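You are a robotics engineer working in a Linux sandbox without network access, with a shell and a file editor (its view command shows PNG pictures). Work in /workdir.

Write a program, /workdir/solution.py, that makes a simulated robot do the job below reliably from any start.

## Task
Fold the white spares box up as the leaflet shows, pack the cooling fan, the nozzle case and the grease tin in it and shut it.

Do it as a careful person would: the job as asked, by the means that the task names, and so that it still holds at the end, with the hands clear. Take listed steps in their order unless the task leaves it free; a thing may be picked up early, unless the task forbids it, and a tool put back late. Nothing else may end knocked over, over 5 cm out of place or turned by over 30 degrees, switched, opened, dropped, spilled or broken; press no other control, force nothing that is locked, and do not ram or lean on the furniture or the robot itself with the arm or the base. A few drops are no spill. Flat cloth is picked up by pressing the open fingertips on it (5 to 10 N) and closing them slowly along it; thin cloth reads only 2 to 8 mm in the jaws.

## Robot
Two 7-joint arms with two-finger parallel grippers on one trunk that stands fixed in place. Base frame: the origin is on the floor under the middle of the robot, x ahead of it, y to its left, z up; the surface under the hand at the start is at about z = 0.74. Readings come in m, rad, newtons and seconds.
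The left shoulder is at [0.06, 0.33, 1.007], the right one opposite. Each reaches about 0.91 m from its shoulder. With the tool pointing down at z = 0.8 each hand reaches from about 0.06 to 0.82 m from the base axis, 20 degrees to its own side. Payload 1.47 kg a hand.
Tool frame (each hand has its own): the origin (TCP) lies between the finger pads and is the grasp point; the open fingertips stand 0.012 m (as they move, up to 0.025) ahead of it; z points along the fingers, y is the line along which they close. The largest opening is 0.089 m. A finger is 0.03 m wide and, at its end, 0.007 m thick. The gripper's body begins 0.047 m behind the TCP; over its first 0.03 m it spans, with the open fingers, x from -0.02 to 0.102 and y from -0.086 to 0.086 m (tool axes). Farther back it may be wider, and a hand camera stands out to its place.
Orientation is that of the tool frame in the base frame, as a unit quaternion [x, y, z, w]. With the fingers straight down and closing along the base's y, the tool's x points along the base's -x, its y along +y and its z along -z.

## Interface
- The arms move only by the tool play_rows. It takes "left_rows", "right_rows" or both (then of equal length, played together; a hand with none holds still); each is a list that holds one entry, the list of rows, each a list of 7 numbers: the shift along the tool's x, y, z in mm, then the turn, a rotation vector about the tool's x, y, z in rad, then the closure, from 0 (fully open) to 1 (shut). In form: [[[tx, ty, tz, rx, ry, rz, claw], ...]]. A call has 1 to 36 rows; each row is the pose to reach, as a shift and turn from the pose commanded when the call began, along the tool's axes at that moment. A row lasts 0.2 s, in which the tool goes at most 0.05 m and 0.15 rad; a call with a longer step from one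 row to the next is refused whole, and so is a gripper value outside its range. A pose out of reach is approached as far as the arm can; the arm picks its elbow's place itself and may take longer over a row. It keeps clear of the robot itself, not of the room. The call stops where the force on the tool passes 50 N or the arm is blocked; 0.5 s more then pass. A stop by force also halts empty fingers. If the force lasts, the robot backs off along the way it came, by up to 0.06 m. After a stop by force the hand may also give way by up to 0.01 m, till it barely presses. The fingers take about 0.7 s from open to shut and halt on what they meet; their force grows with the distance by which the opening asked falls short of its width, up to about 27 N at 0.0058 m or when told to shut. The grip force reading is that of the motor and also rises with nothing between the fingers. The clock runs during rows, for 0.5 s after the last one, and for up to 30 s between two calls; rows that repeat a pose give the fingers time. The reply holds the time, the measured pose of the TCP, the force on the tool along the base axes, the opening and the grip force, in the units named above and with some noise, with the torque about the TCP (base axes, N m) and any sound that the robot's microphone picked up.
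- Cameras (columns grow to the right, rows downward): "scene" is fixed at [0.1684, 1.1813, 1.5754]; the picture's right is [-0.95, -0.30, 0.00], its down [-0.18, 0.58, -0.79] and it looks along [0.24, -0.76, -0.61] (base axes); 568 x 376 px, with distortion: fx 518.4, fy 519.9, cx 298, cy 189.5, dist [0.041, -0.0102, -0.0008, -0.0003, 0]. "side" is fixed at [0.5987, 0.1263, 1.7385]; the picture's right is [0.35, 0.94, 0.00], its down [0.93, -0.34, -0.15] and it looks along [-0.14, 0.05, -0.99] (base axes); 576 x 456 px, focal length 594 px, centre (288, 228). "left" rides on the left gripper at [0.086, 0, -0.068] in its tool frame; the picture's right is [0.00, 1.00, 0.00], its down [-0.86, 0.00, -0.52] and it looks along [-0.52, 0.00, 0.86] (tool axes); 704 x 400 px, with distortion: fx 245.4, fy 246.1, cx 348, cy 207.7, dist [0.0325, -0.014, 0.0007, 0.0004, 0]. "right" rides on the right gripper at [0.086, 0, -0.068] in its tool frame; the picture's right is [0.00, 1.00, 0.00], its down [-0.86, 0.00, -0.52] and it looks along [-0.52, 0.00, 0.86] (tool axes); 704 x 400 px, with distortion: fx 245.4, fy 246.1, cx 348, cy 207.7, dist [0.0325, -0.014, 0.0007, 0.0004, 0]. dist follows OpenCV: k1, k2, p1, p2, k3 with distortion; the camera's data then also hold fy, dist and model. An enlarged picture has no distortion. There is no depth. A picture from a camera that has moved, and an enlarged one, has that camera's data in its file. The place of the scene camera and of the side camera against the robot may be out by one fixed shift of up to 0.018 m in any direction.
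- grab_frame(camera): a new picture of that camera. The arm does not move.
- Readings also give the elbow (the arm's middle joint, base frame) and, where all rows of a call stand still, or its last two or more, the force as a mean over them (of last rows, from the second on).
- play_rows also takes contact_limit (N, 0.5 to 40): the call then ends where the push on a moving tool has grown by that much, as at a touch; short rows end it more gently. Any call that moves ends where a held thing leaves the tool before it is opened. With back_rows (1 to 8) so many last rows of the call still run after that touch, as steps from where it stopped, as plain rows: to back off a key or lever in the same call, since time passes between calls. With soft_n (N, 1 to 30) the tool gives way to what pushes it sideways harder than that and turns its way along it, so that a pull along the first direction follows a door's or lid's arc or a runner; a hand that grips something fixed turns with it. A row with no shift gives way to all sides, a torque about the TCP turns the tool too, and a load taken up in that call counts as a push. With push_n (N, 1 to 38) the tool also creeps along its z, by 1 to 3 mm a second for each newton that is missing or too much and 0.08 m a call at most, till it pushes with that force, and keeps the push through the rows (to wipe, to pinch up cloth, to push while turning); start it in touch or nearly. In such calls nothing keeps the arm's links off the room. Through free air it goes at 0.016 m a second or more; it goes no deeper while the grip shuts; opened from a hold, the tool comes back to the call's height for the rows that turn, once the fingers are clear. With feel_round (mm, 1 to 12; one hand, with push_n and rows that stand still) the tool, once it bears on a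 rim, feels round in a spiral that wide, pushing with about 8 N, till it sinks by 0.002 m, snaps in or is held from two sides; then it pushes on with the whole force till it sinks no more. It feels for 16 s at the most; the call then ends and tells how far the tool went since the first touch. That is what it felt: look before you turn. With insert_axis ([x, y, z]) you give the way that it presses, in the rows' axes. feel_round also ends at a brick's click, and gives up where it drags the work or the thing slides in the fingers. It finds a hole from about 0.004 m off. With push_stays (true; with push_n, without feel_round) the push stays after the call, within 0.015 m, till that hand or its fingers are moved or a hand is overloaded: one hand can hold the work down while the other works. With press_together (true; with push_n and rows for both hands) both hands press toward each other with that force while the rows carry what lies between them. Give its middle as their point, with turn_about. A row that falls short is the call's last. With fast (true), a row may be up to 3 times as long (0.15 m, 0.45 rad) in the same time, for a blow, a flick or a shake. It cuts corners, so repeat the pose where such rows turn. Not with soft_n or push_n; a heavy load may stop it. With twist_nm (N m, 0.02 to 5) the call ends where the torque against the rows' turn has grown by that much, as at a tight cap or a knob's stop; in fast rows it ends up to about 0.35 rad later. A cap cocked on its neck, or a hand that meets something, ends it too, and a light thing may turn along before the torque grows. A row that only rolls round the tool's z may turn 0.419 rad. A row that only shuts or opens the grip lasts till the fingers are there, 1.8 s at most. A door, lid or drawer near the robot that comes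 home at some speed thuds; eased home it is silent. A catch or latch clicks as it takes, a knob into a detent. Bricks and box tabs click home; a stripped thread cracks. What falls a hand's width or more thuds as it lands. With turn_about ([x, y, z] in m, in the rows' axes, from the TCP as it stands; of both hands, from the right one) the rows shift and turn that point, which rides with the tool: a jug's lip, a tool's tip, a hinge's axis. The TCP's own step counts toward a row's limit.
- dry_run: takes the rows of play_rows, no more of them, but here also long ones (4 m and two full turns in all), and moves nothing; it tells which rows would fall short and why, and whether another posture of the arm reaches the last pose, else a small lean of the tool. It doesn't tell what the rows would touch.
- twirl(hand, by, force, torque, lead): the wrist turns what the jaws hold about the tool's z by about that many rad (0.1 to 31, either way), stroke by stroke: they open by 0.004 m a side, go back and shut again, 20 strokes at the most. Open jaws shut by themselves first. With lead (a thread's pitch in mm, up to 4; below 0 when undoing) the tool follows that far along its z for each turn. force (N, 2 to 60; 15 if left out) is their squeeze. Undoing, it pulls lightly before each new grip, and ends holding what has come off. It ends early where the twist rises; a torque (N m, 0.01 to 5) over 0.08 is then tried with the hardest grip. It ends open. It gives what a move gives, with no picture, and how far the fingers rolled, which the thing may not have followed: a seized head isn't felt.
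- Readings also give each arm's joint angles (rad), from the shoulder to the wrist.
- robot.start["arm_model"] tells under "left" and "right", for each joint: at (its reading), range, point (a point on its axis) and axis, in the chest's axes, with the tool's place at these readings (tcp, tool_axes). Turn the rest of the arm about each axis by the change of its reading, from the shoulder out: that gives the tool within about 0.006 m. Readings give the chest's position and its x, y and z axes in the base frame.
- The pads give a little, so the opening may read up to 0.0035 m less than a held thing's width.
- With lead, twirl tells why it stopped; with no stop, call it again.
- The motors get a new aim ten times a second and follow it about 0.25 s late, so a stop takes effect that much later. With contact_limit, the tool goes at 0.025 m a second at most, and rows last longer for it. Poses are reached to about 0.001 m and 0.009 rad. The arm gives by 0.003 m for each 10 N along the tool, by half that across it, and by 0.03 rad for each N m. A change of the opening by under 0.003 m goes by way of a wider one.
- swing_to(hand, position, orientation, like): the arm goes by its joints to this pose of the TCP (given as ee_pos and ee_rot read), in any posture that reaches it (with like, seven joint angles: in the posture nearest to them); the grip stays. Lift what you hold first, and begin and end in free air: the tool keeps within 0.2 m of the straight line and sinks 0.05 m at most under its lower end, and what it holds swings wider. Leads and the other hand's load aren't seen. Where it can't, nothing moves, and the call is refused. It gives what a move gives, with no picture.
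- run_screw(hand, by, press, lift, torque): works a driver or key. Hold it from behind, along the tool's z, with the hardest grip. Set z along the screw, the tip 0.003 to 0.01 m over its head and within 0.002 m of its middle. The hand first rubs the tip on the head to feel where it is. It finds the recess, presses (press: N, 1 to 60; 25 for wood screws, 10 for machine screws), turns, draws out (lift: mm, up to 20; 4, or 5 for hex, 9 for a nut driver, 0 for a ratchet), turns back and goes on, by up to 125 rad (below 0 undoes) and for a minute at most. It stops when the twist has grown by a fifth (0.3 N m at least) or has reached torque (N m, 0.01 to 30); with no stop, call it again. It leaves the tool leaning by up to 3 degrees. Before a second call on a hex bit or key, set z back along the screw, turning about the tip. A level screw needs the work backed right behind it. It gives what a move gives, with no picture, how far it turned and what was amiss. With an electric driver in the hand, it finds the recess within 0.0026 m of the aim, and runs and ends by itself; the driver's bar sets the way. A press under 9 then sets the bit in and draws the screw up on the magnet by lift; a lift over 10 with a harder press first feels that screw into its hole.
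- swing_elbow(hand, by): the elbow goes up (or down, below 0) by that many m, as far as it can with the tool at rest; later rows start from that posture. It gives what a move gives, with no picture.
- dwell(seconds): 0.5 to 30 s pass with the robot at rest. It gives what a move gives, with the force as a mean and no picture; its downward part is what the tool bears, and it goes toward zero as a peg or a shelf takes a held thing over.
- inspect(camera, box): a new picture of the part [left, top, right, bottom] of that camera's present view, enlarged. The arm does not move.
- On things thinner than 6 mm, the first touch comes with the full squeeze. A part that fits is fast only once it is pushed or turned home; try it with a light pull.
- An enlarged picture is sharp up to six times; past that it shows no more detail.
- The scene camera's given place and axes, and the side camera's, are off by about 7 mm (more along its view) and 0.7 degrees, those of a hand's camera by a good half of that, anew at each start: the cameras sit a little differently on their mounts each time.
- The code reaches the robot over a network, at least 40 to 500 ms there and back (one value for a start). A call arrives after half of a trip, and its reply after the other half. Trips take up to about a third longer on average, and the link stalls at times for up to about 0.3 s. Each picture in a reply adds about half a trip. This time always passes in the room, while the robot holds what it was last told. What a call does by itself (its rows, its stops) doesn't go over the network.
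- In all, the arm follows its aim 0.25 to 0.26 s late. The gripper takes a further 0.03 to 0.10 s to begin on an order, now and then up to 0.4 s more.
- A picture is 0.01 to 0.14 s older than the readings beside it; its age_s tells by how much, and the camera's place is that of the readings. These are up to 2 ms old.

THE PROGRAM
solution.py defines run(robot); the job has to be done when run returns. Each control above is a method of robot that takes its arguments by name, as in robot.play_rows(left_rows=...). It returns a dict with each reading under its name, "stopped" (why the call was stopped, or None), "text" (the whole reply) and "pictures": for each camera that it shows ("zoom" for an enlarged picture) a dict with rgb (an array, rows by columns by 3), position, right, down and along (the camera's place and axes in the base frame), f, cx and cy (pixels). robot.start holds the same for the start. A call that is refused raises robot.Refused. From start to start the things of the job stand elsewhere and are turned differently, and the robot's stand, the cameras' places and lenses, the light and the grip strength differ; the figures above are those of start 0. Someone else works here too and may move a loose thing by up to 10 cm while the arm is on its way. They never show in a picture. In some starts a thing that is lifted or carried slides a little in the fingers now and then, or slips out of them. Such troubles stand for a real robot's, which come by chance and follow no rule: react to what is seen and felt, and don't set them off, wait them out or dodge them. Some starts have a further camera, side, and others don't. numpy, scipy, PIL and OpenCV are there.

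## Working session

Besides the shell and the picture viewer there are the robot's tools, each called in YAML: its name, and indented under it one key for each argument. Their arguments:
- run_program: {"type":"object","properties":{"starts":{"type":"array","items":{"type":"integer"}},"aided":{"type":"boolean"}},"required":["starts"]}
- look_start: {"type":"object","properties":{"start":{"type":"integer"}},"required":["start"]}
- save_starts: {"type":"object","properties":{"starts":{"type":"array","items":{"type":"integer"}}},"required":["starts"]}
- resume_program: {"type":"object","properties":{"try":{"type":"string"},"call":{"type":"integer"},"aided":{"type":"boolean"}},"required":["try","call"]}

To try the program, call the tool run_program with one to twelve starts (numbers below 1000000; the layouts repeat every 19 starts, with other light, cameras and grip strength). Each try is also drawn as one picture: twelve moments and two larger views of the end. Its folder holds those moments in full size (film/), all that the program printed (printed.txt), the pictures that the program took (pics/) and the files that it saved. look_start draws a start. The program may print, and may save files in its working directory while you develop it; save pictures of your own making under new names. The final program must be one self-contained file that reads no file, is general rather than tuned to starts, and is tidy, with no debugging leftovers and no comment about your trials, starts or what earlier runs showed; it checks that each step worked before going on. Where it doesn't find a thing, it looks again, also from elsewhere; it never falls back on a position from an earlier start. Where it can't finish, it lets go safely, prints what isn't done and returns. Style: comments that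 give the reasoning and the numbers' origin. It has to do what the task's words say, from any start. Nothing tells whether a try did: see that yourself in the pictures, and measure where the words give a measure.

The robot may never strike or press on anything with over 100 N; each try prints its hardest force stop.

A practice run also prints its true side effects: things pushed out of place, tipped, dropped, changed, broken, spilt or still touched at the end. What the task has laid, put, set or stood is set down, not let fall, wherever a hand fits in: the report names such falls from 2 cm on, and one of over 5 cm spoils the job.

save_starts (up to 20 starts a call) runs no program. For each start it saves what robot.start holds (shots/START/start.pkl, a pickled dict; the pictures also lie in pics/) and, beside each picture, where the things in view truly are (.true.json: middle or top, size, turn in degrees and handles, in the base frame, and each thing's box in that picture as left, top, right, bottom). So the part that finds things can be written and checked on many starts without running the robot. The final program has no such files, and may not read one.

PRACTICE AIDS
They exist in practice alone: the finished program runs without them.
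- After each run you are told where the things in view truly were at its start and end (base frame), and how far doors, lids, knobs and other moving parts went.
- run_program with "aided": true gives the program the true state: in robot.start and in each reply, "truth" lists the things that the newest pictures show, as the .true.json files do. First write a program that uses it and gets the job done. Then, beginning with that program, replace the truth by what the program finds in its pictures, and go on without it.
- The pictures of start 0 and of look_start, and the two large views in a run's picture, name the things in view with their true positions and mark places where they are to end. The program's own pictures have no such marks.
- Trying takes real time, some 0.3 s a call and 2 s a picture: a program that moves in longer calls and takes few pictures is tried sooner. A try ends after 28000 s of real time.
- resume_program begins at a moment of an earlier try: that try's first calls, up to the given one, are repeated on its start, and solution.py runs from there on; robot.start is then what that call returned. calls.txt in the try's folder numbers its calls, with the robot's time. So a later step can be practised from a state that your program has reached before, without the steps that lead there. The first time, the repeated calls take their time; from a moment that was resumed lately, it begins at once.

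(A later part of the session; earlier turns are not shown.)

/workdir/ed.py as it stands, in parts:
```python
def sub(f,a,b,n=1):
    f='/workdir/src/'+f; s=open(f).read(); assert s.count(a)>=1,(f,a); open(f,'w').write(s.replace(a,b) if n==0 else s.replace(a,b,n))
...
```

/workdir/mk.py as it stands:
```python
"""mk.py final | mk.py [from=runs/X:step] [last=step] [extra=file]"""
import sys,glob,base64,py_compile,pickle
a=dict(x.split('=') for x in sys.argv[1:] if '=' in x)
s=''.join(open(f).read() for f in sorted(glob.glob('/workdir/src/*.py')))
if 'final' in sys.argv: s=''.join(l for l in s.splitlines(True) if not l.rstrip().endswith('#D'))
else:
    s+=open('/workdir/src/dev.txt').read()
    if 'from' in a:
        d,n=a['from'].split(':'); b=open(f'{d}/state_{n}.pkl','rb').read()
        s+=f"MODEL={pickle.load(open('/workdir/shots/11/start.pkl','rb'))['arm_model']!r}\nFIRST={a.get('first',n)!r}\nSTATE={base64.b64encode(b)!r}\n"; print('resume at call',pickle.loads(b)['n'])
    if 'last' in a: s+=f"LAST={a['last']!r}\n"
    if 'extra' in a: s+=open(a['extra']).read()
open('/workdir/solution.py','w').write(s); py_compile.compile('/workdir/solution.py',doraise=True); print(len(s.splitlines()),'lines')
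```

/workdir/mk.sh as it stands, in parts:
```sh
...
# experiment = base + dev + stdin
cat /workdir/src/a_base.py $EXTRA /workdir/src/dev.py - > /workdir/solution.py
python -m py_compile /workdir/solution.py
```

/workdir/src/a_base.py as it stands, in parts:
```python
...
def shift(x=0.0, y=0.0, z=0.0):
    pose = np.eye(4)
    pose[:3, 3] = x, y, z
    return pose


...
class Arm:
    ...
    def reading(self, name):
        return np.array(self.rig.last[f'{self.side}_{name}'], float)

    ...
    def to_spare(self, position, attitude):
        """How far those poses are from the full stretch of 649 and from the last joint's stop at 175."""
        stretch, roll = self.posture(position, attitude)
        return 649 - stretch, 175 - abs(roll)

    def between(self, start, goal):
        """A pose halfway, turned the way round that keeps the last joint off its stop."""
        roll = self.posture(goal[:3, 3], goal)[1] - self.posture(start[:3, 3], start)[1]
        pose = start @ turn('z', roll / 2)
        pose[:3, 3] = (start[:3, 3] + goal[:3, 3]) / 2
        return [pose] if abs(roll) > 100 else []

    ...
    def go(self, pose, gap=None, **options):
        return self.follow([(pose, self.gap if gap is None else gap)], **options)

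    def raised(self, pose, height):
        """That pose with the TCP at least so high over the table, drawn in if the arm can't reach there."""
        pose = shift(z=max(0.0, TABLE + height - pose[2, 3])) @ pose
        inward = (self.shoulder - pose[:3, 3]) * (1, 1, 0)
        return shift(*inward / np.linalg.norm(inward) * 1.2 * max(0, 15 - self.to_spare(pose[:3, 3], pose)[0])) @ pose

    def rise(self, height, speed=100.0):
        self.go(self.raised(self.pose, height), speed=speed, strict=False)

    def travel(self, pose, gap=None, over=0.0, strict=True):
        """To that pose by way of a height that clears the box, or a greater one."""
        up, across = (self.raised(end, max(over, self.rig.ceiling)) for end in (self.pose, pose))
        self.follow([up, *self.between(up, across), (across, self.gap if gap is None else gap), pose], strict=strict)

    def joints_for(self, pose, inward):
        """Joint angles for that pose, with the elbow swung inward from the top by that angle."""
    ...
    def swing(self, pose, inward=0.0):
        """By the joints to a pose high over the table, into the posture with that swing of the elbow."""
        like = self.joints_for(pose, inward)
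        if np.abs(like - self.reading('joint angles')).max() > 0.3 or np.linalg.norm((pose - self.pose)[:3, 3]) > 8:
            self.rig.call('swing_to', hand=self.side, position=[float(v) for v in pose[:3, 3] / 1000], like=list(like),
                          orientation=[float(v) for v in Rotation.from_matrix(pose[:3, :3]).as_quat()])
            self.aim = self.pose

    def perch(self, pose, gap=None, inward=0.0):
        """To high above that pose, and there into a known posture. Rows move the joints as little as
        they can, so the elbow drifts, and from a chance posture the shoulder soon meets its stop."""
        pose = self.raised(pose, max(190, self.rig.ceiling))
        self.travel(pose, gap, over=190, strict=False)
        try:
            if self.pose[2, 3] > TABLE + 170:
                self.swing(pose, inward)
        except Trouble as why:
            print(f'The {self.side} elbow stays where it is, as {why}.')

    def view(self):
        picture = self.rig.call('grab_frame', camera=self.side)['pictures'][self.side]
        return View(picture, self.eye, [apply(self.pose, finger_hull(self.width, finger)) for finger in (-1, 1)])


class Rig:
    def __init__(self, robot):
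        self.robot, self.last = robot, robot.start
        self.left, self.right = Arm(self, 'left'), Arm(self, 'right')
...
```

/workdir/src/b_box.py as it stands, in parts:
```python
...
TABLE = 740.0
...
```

```bash
cd /workdir && cat > e1.py <<'E'
from ed import *
between('a_base.py',"        pose = self.raised(pose, max(190, self.rig.ceiling))\n","    def view(self):",'''        pose = self.raised(pose, max(190, self.rig.ceiling))
        tilt = self.joints_for(pose, inward)[1]
        if abs(tilt) < 0.1:  # an upright upper arm puts two joints in line, and leaves their angles to chance
            pose = self.drawn_in(pose, -np.copysign(45, tilt))
        self.travel(pose, gap, over=190, strict=False)
        for _ in range(3):
            try:
                if self.pose[2, 3] > TABLE + 170:
                    self.swing(pose, inward)
                    return
            except Trouble as why:
                print(f'Trying from elsewhere, as {why}.')
            self.go(shift(0, 60 * self.sign, 50) @ self.pose, gap, strict=False)
        self.travel(pose, over=190, strict=False)

''')
between('a_base.py',"    def raised(self, pose, height):","    def rise(self",'''    def drawn_in(self, pose, distance):
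        inward = (self.shoulder - pose[:3, 3]) * (1, 1, 0)
        return shift(*inward / np.linalg.norm(inward) * distance) @ pose

    def raised(self, pose, height):
        """That pose with the TCP at least so high over the table, drawn in if the arm can't reach there."""
        pose = shift(z=max(0.0, TABLE + height - pose[2, 3])) @ pose
        return self.drawn_in(pose, 1.2 * max(0, 15 - self.to_spare(pose[:3, 3], pose)[0]))

''')
sub('a_base.py',"self.reading('joint angles')).max() > 0.3","self.reading('joint angles')).max() > 0.15")
E
cat ed.py; python e1.py; grep -n -A22 "def perch" src/a_base.py; grep -n -B2 -A12 "def drawn_in" src/a_base.py; cat src/d_table.py
```

```text
def sub(f,a,b,n=1):
    f='/workdir/src/'+f; s=open(f).read(); assert s.count(a)>=1,(f,a); open(f,'w').write(s.replace(a,b) if n==0 else s.replace(a,b,n))
def between(f,a,b,new):
    "replace from the start of a up to (not including) b"
    f='/workdir/src/'+f; s=open(f).read(); i=s.index(a); j=s.index(b,i+1); open(f,'w').write(s[:i]+new+s[j:])
248:    def perch(self, pose, gap=None, inward=0.0):
249-        """To high above that pose, and there into a known posture. Rows move the joints as little as
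250-        they can, so the elbow drifts, and from a chance posture the shoulder soon meets its stop."""
251-        pose = self.raised(pose, max(190, self.rig.ceiling))
252-        tilt = self.joints_for(pose, inward)[1]
253-        if abs(tilt) < 0.1:  # an upright upper arm puts two joints in line, and leaves their angles to chance
254-            pose = self.drawn_in(pose, -np.copysign(45, tilt))
255-        self.travel(pose, gap, over=190, strict=False)
256-        for _ in range(3):
257-            try:
258-                if self.pose[2, 3] > TABLE + 170:
259-                    self.swing(pose, inward)
260-                    return
261-            except Trouble as why:
262-                print(f'Trying from elsewhere, as {why}.')
263-            self.go(shift(0, 60 * self.sign, 50) @ self.pose, gap, strict=False)
264-        self.travel(pose, over=190, strict=False)
265-
266-    def view(self):
267-        picture = self.rig.call('grab_frame', camera=self.side)['pictures'][self.side]
268-        return View(picture, self.eye, [apply(self.pose, finger_hull(self.width, finger)) for finger in (-1, 1)])
269-
270-
198-        return self.follow([(pose, self.gap if gap is None else gap)], **options)
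199-
200:    def drawn_in(self, pose, distance):
201-        inward = (self.shoulder - pose[:3, 3]) * (1, 1, 0)
202-        return shift(*inward / np.linalg.norm(inward) * distance) @ pose
203-
204-    def raised(self, pose, height):
205-        """That pose with the TCP at least so high over the table, drawn in if the arm can't reach there."""
206-        pose = shift(z=max(0.0, TABLE + height - pose[2, 3])) @ pose
207-        return self.drawn_in(pose, 1.2 * max(0, 15 - self.to_spare(pose[:3, 3], pose)[0]))
208-
209-    def rise(self, height, speed=100.0):
210-        self.go(self.raised(self.pose, height), speed=speed, strict=False)
211-
212-    def travel(self, pose, gap=None, over=0.0, strict=True):


# ---------------------------------------------------------------------------------------------
# The table, the leaflet and the three spares
# ---------------------------------------------------------------------------------------------
SPARE_HEIGHT = 20.0
SPARES = {'nozzle case': (78, 46), 'cooling fan': (50, 50), 'grease tin': (45, 45)}


def strongest_step(points, values, angles):
    """The straight line across which a map rises most: a frame on it, its x along the rise."""
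    slope = np.dstack(np.gradient(cv2.GaussianBlur(np.float32(values), (0, 0), 1))[::-1])
    steep = np.linalg.norm(slope, axis=2) > 0.02
    found = []
    for angle in angles:
        way = vec(cos(angle), sin(angle))
        rise, edges = np.histogram(points[steep][:, :2] @ way, np.arange(-1500, 1500), weights=slope[steep] @ way)
        rise = gaussian_filter1d(rise, 4)
        found.append((rise.max(), angle, edges[rise.argmax()] + 0.5))
    _, angle, offset = max(found)
    return turn('z', angle) @ shift(offset, 0, TABLE)


class Room:
    """The table's near edge and its two ends, and the leaflet's foot, from views of the flat blank."""

    def __init__(self, views, box):
        points = grid((500, 150), 680, 4, TABLE)
        votes = np.zeros(points.shape[:2])
        for view in views:
            blue, green, bright = (view.at(view.project(points), channel) for channel in range(3))
            votes += (abs(blue) < 0.16) & (abs(green) < 0.05) & (bright > -0.6)
        blank = box.cast(vec(*box.place[:2], 1e5), points.reshape(-1, 3) - (*box.place[:2], 1e5)) >= 0
        votes[cv2.dilate(np.uint8(blank.reshape(votes.shape)), np.ones((3, 3))) > 0] = len(views)
        votes = cv2.morphologyEx(votes, cv2.MORPH_CLOSE, np.ones((5, 5)))
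        near = strongest_step(points, votes, np.arange(-40, 40, 0.5))
        heading = np.degrees(np.arctan2(near[1, 0], near[0, 0]))
        self.edges = [near] + [strongest_step(points, votes * (apply(inv(near), points)[..., 0] < 300), [heading + a])
                               for a in (90, -90)]
        hidden = (votes == 0) & (self.on_table(points) > 15)
        self.leaflet = strongest_step(points, hidden & (apply(inv(near), points)[..., 0] < 640), heading + np.arange(-40, 40, 0.5))
        depth, along = apply(inv(self.leaflet), points[hidden])[:, :2].T
        along = np.sort(along[abs(depth - 16) < 10])
        self.leaflet_ends = max(np.split(along, np.flatnonzero(np.diff(along) > 12) + 1), key=len)[[0, -1]]

    def on_table(self, points):
        """How far inside the table's edges the points are."""
        return np.min([apply(inv(edge), points)[..., 0] for edge in self.edges], 0)

    def off_leaflet(self, points):
        """How far the points are from the leaflet, a tent 265 high whose face leans back 1 in 2."""
        depth, along, height = np.moveaxis(apply(inv(self.leaflet), points), -1, 0)
        return np.max([(height / 2 - depth) * 0.89, height - 265,
                       self.leaflet_ends[0] - along, along - self.leaflet_ends[1]], 0)


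def find_spares(views, room, middle, half):
    """The spares near `middle`, each as (x, y, direction of its length). A point belongs to a
    spare's footprint if the views show the spare's colour both there and near its height over it.
    Only the tin's lid is blue: its body mirrors the table."""
    step = 1.5
    low = grid(middle, half, step, TABLE + 2)
    layers = []
    for view in views:
        tints = []
        for points in (low, low + (0, 0, SPARE_HEIGHT - 4)):
            pixels = view.project(points)
            blue, green, bright = (view.at(pixels, channel) for channel in range(3))
            orange, azure = green < 0.3 * np.maximum(blue, -0.6) - 0.08, blue > 0.75
            tints.append(np.array([orange, (bright < -0.85) & (blue > -0.05) & ~orange & ~azure, azure]))
        tints[0][2] = True
        clear_of_fingers = pixels[..., 1] < view.lens[1, 2] + 0.17 * view.lens[1, 1]
        layers.append(np.where(np.isfinite(blue) & clear_of_fingers, tints[0] & tints[1], np.nan))
    masks = (mean_of(layers, 0) > 0.45) & (room.on_table(low) > 0) & (room.off_leaflet(low) > 0)
    found = {}
    for (name, size), mask in zip(SPARES.items(), masks):
        mask = cv2.morphologyEx(np.uint8(mask), cv2.MORPH_CLOSE, np.ones((5, 5)))
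        best = 8  # a blob whose sides are further out than this is something else, or partly hidden
        for contour in cv2.findContours(mask, cv2.RETR_EXTERNAL, cv2.CHAIN_APPROX_NONE)[0]:
            if len(contour) < 60:
                continue
            blob = cv2.drawContours(np.zeros_like(mask), [contour], -1, 1, -1)
            blob = cv2.morphologyEx(blob, cv2.MORPH_OPEN, cv2.getStructuringElement(cv2.MORPH_ELLIPSE, (5, 5))) > 0
            if blob.any():
                centre, sides, angle = cv2.minAreaRect(np.float32(low[blob][:, :2]))
                error = np.abs(np.sort(sides)[::-1] + step - size).max()
                if error < best:
                    best, found[name] = error, vec(*centre, angle + 90 * (sides[1] > sides[0]))
    return found


def off_spares(spares, points):
    """How far the points are from the nearest of those spares."""
    distance = np.full(points.shape[:-1], 1000.0)
    for name, (x, y, angle) in spares.items():
        local = apply(inv(shift(x, y, TABLE) @ turn('z', angle)), points)
        outside = np.maximum(abs(local) - (SPARES[name][0] / 2, SPARES[name][1] / 2, SPARE_HEIGHT), 0)
        distance = np.minimum(distance, np.linalg.norm(outside, axis=-1))
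    return distance
```

```bash
cd /workdir && python mk.py && wc -l solution.py src/* && ls runs | tail -20
```

```text
1678 lines
  1678 solution.py
   287 src/a_base.py
   102 src/b_box.py
   175 src/c_see.py
    99 src/d_table.py
    49 src/dev.txt
   215 src/i_poses.py
   389 src/j_job.py
   235 src/k_pack.py
   107 src/m_steps.py
    20 src/z_run.py
  3356 total
052_start2
052_start3
052_start7
053_start0
053_start1
053_start13
053_start2
053_start4
053_start5
053_start6
053_start7
054_start10
054_start12
054_start14
054_start15
054_start17
054_start7
054_start8
054_start9
055_start15
```

```bash
cd /workdir && cat src/a_base.py src/b_box.py
```

```text
import itertools
import re

import cv2
import numpy as np
from scipy.ndimage import gaussian_filter1d, map_coordinates
from scipy.optimize import least_squares, minimize
from scipy.spatial.transform import Rotation

# ---------------------------------------------------------------------------------------------
# Poses. Lengths are in mm and angles in degrees throughout; a pose is a 4 x 4 matrix.
# ---------------------------------------------------------------------------------------------


def sin(a):
    return np.sin(np.radians(a))


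def cos(a):
    return np.cos(np.radians(a))


def vec(*v):
    return np.array(v, float)


def shift(x=0.0, y=0.0, z=0.0):
    pose = np.eye(4)
    pose[:3, 3] = x, y, z
    return pose


def turn(axis, angle):
    i, j = {'x': (1, 2), 'y': (2, 0), 'z': (0, 1)}[axis]
    pose = np.eye(4)
    pose[i, i] = pose[j, j] = cos(angle)
    pose[j, i], pose[i, j] = sin(angle), -sin(angle)
    return pose


inv = np.linalg.inv


def apply(pose, points):
    return np.asarray(points, float) @ pose[:3, :3].T + pose[:3, 3]


def facing(camera, lean=0.0, toward=0.0):
    """Fingers down, the hand's camera on the side `camera`, the wrist leaning to the side `toward`."""
    return turn('z', toward) @ turn('y', lean) @ turn('z', camera - toward) @ turn('x', 180)


def put(point, attitude, tool_point):
    """The tool pose with that attitude which has `tool_point` (tool frame) at `point`."""
    return shift(*point) @ attitude @ shift(*(-np.asarray(tool_point, float)))


# ---------------------------------------------------------------------------------------------
# The arms
# ---------------------------------------------------------------------------------------------
OPEN = 89.0


def tip_z(gap):
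    """How far the fingertips stand ahead of the TCP: they swing from 25 (shut) to 12 (open)."""
    return np.interp(gap, np.linspace(0, OPEN, 5), [25.0, 24.5, 22.3, 18.3, 12.0])


def tip(gap=0.0, finger=0, across=0.0):
    """A point on the fingertips: the middle (finger 0) or the end of a pad (finger -1 or 1)."""
    return vec(across, finger * gap / 2, tip_z(gap))


class Trouble(Exception):
    """A step that did not work."""


def hand_points(gap):
    """Corners of the hand in the tool frame: first the four of the fingertips, then the knuckles,
    the camera and the wrist."""
    return np.array([(x, y * (gap / 2 + 7), tip_z(gap)) for x in (-15, 15) for y in (-1, 1)]
                    + [(x, y * (gap * 0.4 + 51), -50) for x in (-20, 20) for y in (-1, 1)]
                    + [(110, y, -68) for y in (-25, 25)]
                    + [(60 * cos(a), 60 * sin(a), z) for a in range(0, 360, 90) for z in (-120, -250)])


def finger_hull(gap, finger):
    """Corners that enclose one finger as the hand's camera sees it, in the tool frame."""
    return np.array([(x, finger * y, z) for x in (-15, 15) for y, z in (
        (gap / 2, tip_z(gap)), (gap / 2 + 7, tip_z(gap)), (gap / 2, -15), (0.42 * gap + 17, -35), (0.3 * gap, -35))])


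class Arm:
    def __init__(self, rig, side):
        self.rig, self.side = rig, side
        self.sign = 1 if side == 'left' else -1
        self.shoulder = vec(60, 330 * self.sign, 1007)
        self.model = rig.last['arm_model'][side]
        self.aim, self.gap = self.pose, OPEN
        self.eye = Eye()

    def reading(self, name):
        return np.array(self.rig.last[f'{self.side}_{name}'], float)

    @property
    def pose(self):
        pose = shift(*self.reading('ee_pos') * 1000)
        pose[:3, :3] = Rotation.from_quat(self.reading('ee_rot')).as_matrix()
        return pose

    @property
    def force(self):
        return self.reading('ft_force')

    @property
    def width(self):
        return float(self.reading('grip_width')) * 1000

    def posture(self, position, attitude):
        """For those tool poses, the stretch from shoulder to wrist and the angle of the last joint. By
        the arm's model the wrist's bend lies 247 behind the TCP and 76 toward the shoulder, and the
        last joint is at 0 with the camera pointing away from the shoulder."""
        back = self.shoulder - (position - 247 * attitude[:3, 2])
        along = back @ attitude[:3, 2]
        across = np.sqrt(np.sum(back ** 2, -1) - along ** 2)
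        return np.hypot(along, across - 76), np.degrees(np.arctan2(back @ attitude[:3, 1], -back @ attitude[:3, 0]))

    def to_spare(self, position, attitude):
        """How far those poses are from the full stretch of 649 and from the last joint's stop at 175."""
        stretch, roll = self.posture(position, attitude)
        return 649 - stretch, 175 - abs(roll)

    def between(self, start, goal):
        """A pose halfway, turned the way round that keeps the last joint off its stop."""
        roll = self.posture(goal[:3, 3], goal)[1] - self.posture(start[:3, 3], start)[1]
        pose = start @ turn('z', roll / 2)
        pose[:3, 3] = (start[:3, 3] + goal[:3, 3]) / 2
        return [pose] if abs(roll) > 100 else []

    def steps(self, way, speed):
        """Cuts a way (poses, or pairs of pose and finger gap) into rows of 0.2 s; speed in mm/s."""
        out, here, gap = [], self.aim, self.gap
        for item in way:
            goal, new_gap = item if isinstance(item, tuple) else (item, gap)
            move = inv(here) @ goal
            spin = Rotation.from_matrix(move[:3, :3]).as_rotvec()
            angle = np.linalg.norm(spin)
            n = int(np.ceil(max(1, np.linalg.norm(move[:3, 3]) / (0.2 * speed) - 1e-6, angle / 0.13 - 1e-6)))
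            for k in np.arange(1, n + 1) / n:
                part = shift(*move[:3, 3] * k)
                part[:3, :3] = Rotation.from_rotvec(spin * k).as_matrix()
                out.append((here @ part, gap + (new_gap - gap) * k))
            here, gap = goal, new_gap
        return out

    def rows(self, steps):
        """Those steps as rows from the present aim, which then moves on to their end."""
        rows = []
        for pose, gap in steps:
            move = inv(self.aim) @ pose
            spin = Rotation.from_matrix(move[:3, :3]).as_rotvec()
            rows.append([float(v) for v in (*move[:3, 3], *spin, np.clip(1 - gap / OPEN, 0, 1))])
        self.aim, self.gap = steps[-1]
        return {f'{self.side}_rows': [rows]}

    def follow(self, way, speed=200.0, rest=0, loaded=False, push=None, strict=True, **options):
        """Plays a way, then `rest` rows at its end. Rows count from the commanded pose, which in free
        air is the measured one; `loaded` carries on from the last aim, so that a preload stays. `push`
        is a force (base frame) that the tool keeps up meanwhile. Unless `strict`, it may fall short.
        Returns whether it ended at a touch."""
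        if not loaded:
            self.aim = self.pose
        steps = self.steps(way, speed)
        steps += steps[-1:] * rest
        while steps:
            if push is not None:
                size = float(np.linalg.norm(push))
                options.update(push_n=size, insert_axis=[float(v) for v in self.aim[:3, :3].T @ push / size])
            stopped, done = self.rig.call('play_rows', **self.rows(steps[:36]), **options)['stopped'], 36
            if stopped:
                self.aim = self.pose
                if 'left the tool' in stopped:  # also said of card that brushed both fingers; a load is checked by width
                    done = int(re.search(r'\d+|$', stopped)[0] or 1)
                    self.gap = steps[done - 1][1]
                elif 'contact_limit' in options:
                    return True
                else:
                    raise Trouble(f'the {self.side} hand was {stopped}')
            elif 'out of reach' in self.rig.last['text'] and np.linalg.norm((self.pose - self.aim)[:3, 3]) > 6:
                goal, self.aim = self.aim[:3, 3], self.pose
                if strict:
                    raise Trouble(f'the {self.side} hand does not get to {np.round(goal)}')
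                break
            steps = self.steps(steps[done:], speed)
        return False

    def go(self, pose, gap=None, **options):
        return self.follow([(pose, self.gap if gap is None else gap)], **options)

    def drawn_in(self, pose, distance):
        inward = (self.shoulder - pose[:3, 3]) * (1, 1, 0)
        return shift(*inward / np.linalg.norm(inward) * distance) @ pose

    def raised(self, pose, height):
        """That pose with the TCP at least so high over the table, drawn in if the arm can't reach there."""
        pose = shift(z=max(0.0, TABLE + height - pose[2, 3])) @ pose
        return self.drawn_in(pose, 1.2 * max(0, 15 - self.to_spare(pose[:3, 3], pose)[0]))

    def rise(self, height, speed=100.0):
        self.go(self.raised(self.pose, height), speed=speed, strict=False)

    def travel(self, pose, gap=None, over=0.0, strict=True):
        """To that pose by way of a height that clears the box, or a greater one."""
        up, across = (self.raised(end, max(over, self.rig.ceiling)) for end in (self.pose, pose))
        self.follow([up, *self.between(up, across), (across, self.gap if gap is None else gap), pose], strict=strict)

    def joints_for(self, pose, inward):
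        """Joint angles for that pose, with the elbow swung inward from the top by that angle."""
        model, chest = self.model, vec(0, 0, self.shoulder[2])
        tool = shift(*vec(*model['tcp']) * 1000 + chest)
        tool[:3, :3] = np.transpose(model['tool_axes'])

        def misses(angles):
            moved, points = np.eye(4), []
            for angle, at, point, axis in zip(angles, model['at'], np.array(model['point']) * 1000 + chest, model['axis']):
                points.append(apply(moved, point))
                spin = np.eye(4)
                spin[:3, :3] = Rotation.from_rotvec(vec(*axis) * (angle - at)).as_matrix()
                moved = moved @ shift(*point) @ spin @ shift(*-point)
            error, upper, whole = inv(pose) @ moved @ tool, points[3] - points[0], points[5] - points[0]
            side = np.cross(whole, (0, 0, self.sign))
            swing = np.arctan2(upper @ side, upper @ np.cross(side, whole) * self.sign / np.linalg.norm(whole))
            return np.r_[error[:3, 3] / 200, Rotation.from_matrix(error[:3, :3]).as_rotvec(), swing - np.radians(inward)]

        out = pose[:3, 3] - self.shoulder
        bearing, roll = -self.sign * np.degrees(np.arctan2(out[1], out[0])), -self.sign * self.posture(pose[:3, 3], pose)[1]
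        guess = vec(bearing, 20, 0, 120, 0, 60, roll) + inward * vec(2, 0.3, -2, 0, 1, 0, -1)
        return least_squares(misses, np.radians(guess), xtol=1e-4).x

    def swing(self, pose, inward=0.0):
        """By the joints to a pose high over the table, into the posture with that swing of the elbow."""
        like = self.joints_for(pose, inward)
        if np.abs(like - self.reading('joint angles')).max() > 0.15 or np.linalg.norm((pose - self.pose)[:3, 3]) > 8:
            self.rig.call('swing_to', hand=self.side, position=[float(v) for v in pose[:3, 3] / 1000], like=list(like),
                          orientation=[float(v) for v in Rotation.from_matrix(pose[:3, :3]).as_quat()])
            self.aim = self.pose

    def perch(self, pose, gap=None, inward=0.0):
        """To high above that pose, and there into a known posture. Rows move the joints as little as
        they can, so the elbow drifts, and from a chance posture the shoulder soon meets its stop."""
        pose = self.raised(pose, max(190, self.rig.ceiling))
        tilt = self.joints_for(pose, inward)[1]
        if abs(tilt) < 0.1:  # an upright upper arm puts two joints in line, and leaves their angles to chance
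            pose = self.drawn_in(pose, -np.copysign(45, tilt))
        self.travel(pose, gap, over=190, strict=False)
        for _ in range(3):
            try:
                if self.pose[2, 3] > TABLE + 170:
                    self.swing(pose, inward)
                    return
            except Trouble as why:
                print(f'Trying from elsewhere, as {why}.')
            self.go(shift(0, 60 * self.sign, 50) @ self.pose, gap, strict=False)
        self.travel(pose, over=190, strict=False)

    def view(self):
        picture = self.rig.call('grab_frame', camera=self.side)['pictures'][self.side]
        return View(picture, self.eye, [apply(self.pose, finger_hull(self.width, finger)) for finger in (-1, 1)])


class Rig:
    def __init__(self, robot):
        self.robot, self.last = robot, robot.start
        self.left, self.right = Arm(self, 'left'), Arm(self, 'right')
        self.clicks = 0
        self.ceiling = 100.0  # a TCP this high clears the box

    def call(self, name, **arguments):
        try:
            reply = getattr(self.robot, name)(**arguments)
        except self.robot.Refused as why:
            raise Trouble(f'{name} was refused: {why}') from why
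        dev_call(self, name, arguments, reply)  #D
        if 'left_ee_pos' in reply:
            self.last = reply
        self.clicks += sum(line.count('click') for line in reply['text'].splitlines() if line.startswith('heard'))
        return reply


# ---------------------------------------------------------------------------------------------
# The box. Its frame lies on the table under the middle of its floor: y runs from the front wall
# to the lid, x to the right as seen from the front. Sizes are measured from enlarged pictures.
# ---------------------------------------------------------------------------------------------
TABLE = 740.0
CARD = 3.0
SIDES = {-1: 'left', 1: 'right'}
ENDS = {-1: 'front', 1: 'back'}


class Panel:
    """A convex piece of the flat blank. It leaves its parent at `hinge`, in the direction `out`."""

    def __init__(self, parent, hinge, out, corners):
        self.parent = parent
        self.frame = shift(*hinge) @ turn('z', out + 180)  # y along the crease, x toward the parent
        self.unframe = inv(shift(z=CARD / 2) @ self.frame)
        self.corners = cv2.convexHull(np.array(corners, np.float32))[:, 0].astype(float)
        self.width = -apply(inv(self.frame), np.c_[self.corners, 0 * self.corners[:, 0]])[:, 0].min()
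        planes, marks = [(0, 0, 1, -CARD), (0, 0, -1, 0)], []
        for a, b in zip(self.corners, np.roll(self.corners, -1, 0)):
            length = np.linalg.norm(b - a)
            along = (b - a) / length
            normal = vec(along[1], -along[0])
            planes.append((*normal, 0, -normal @ a))
            marks += [(*a + s * along, z, *normal, 0) for s in np.arange(2.5, length - 2, 4) for z in (0, CARD)]
        self.planes = np.array(planes, float)  # the two white faces, then the cut edges
        self.marks = np.array(marks)           # points round both faces, with their outward normals

    def bend(self, angle):
        return shift(z=CARD / 2) @ self.frame @ turn('y', angle) @ self.unframe


def make_panels():
    def across(*half):
        return [(s * x, y) for x, y in half for s in SIDES]

    panels = {
        'floor': Panel(None, (0, 0), 0, across((91.5, -81.5), (91.5, 81.5))),
        'front wall': Panel('floor', (0, -81.5), -90, across((93.5, -81.5), (93.5, -131))),
        'wall top': Panel('front wall', (0, -131), -90, across((93.5, -129.5), (93.5, -139))),  # with both bends
        'inner wall': Panel('wall top', (0, -137.5), -90, across((89.2, -137.5), (86.5, -185))),
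        'back wall': Panel('floor', (0, 81.5), 90, across((91.7, 81.5), (91.7, 131))),
        'lid': Panel('back wall', (0, 131), 90, across((88.2, 131), (88.2, 284))),
        'lid flap': Panel('lid', (0, 284), 90, across((83, 284), (71.5, 325.5)))}
    for s, side in SIDES.items():
        def mirrored(*corners):
            return [(s * x, y) for x, y in corners]

        panels[f'{side} side'] = Panel('floor', (s * 91.5, 0), 90 - 90 * s, mirrored(
            (91.5, -78.5), (141, -78.5), (141, 78.5), (91.5, 78.5)))
        panels[f'{side} lid wing'] = Panel('lid', (s * 88.2, 207), 90 - 90 * s, mirrored(
            (88.2, 135.5), (104.5, 145.5), (119.5, 163), (128.7, 182), (128.7, 262), (88.2, 277.5)))
        panels[f'{side} tab'] = Panel('inner wall', (s * 51, -185), -90, mirrored(
            (34, -185), (68, -185), (66, -188), (36, -188)))
        for e, end in ENDS.items():
            far = e * 137 - 1.5
            panels[f'{side} {end} ear'] = Panel(f'{side} side', (s * 116, e * 78.5), 90 * e, mirrored(
                (94.5, e * 78.5), (139.2, e * 78.5), (139.2, far - e * 20), (129.2, far), (94.5, far)))
    return panels


PANELS = make_panels()


class Box:
    """Where the box stands (x, y, yaw) and how far each panel is folded up from its parent."""

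    def __init__(self, place, angle=None):
        self.place = vec(*place)
        self.angle = dict(angle or dict.fromkeys(PANELS, 0.0))

    @property
    def pose(self):
        return shift(*self.place[:2], TABLE) @ turn('z', self.place[2])

    def poses(self):
        """For each panel, what takes its points from the flat blank to the base frame."""
        poses = {None: self.pose}
        for name, panel in PANELS.items():
            angle = self.angle[name]
            poses[name] = poses[panel.parent] @ panel.bend(angle) if angle else poses[panel.parent]
        del poses[None]
        return poses

    def cast(self, origin, rays):
        """For each ray, the number of the panel whose white face it meets first, else -1. An outer
        face that stands over the table is lit by it and looks brown as well."""
        nearest, white = np.full(len(rays), np.inf), np.full(len(rays), -1)
        for number, (name, pose) in enumerate(self.poses().items()):
            planes = PANELS[name].planes @ inv(pose)
            rate = rays @ planes[:, :3].T + 1e-12
            cross = -(planes[:, :3] @ origin + planes[:, 3]) / rate
            entry = np.where(rate < 0, cross, -np.inf)
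            first = entry.max(1)
            hit = (first > 0) & (first < nearest) & (first < np.where(rate > 0, cross, np.inf).min(1))
            nearest[hit] = first[hit]
            faces = 2 if pose[2, 2] < -0.6 or 'ear' in name or 'inner' in name else 1
            white[hit] = np.where(entry[hit].argmax(1) < faces, number, -1)
        return white
```

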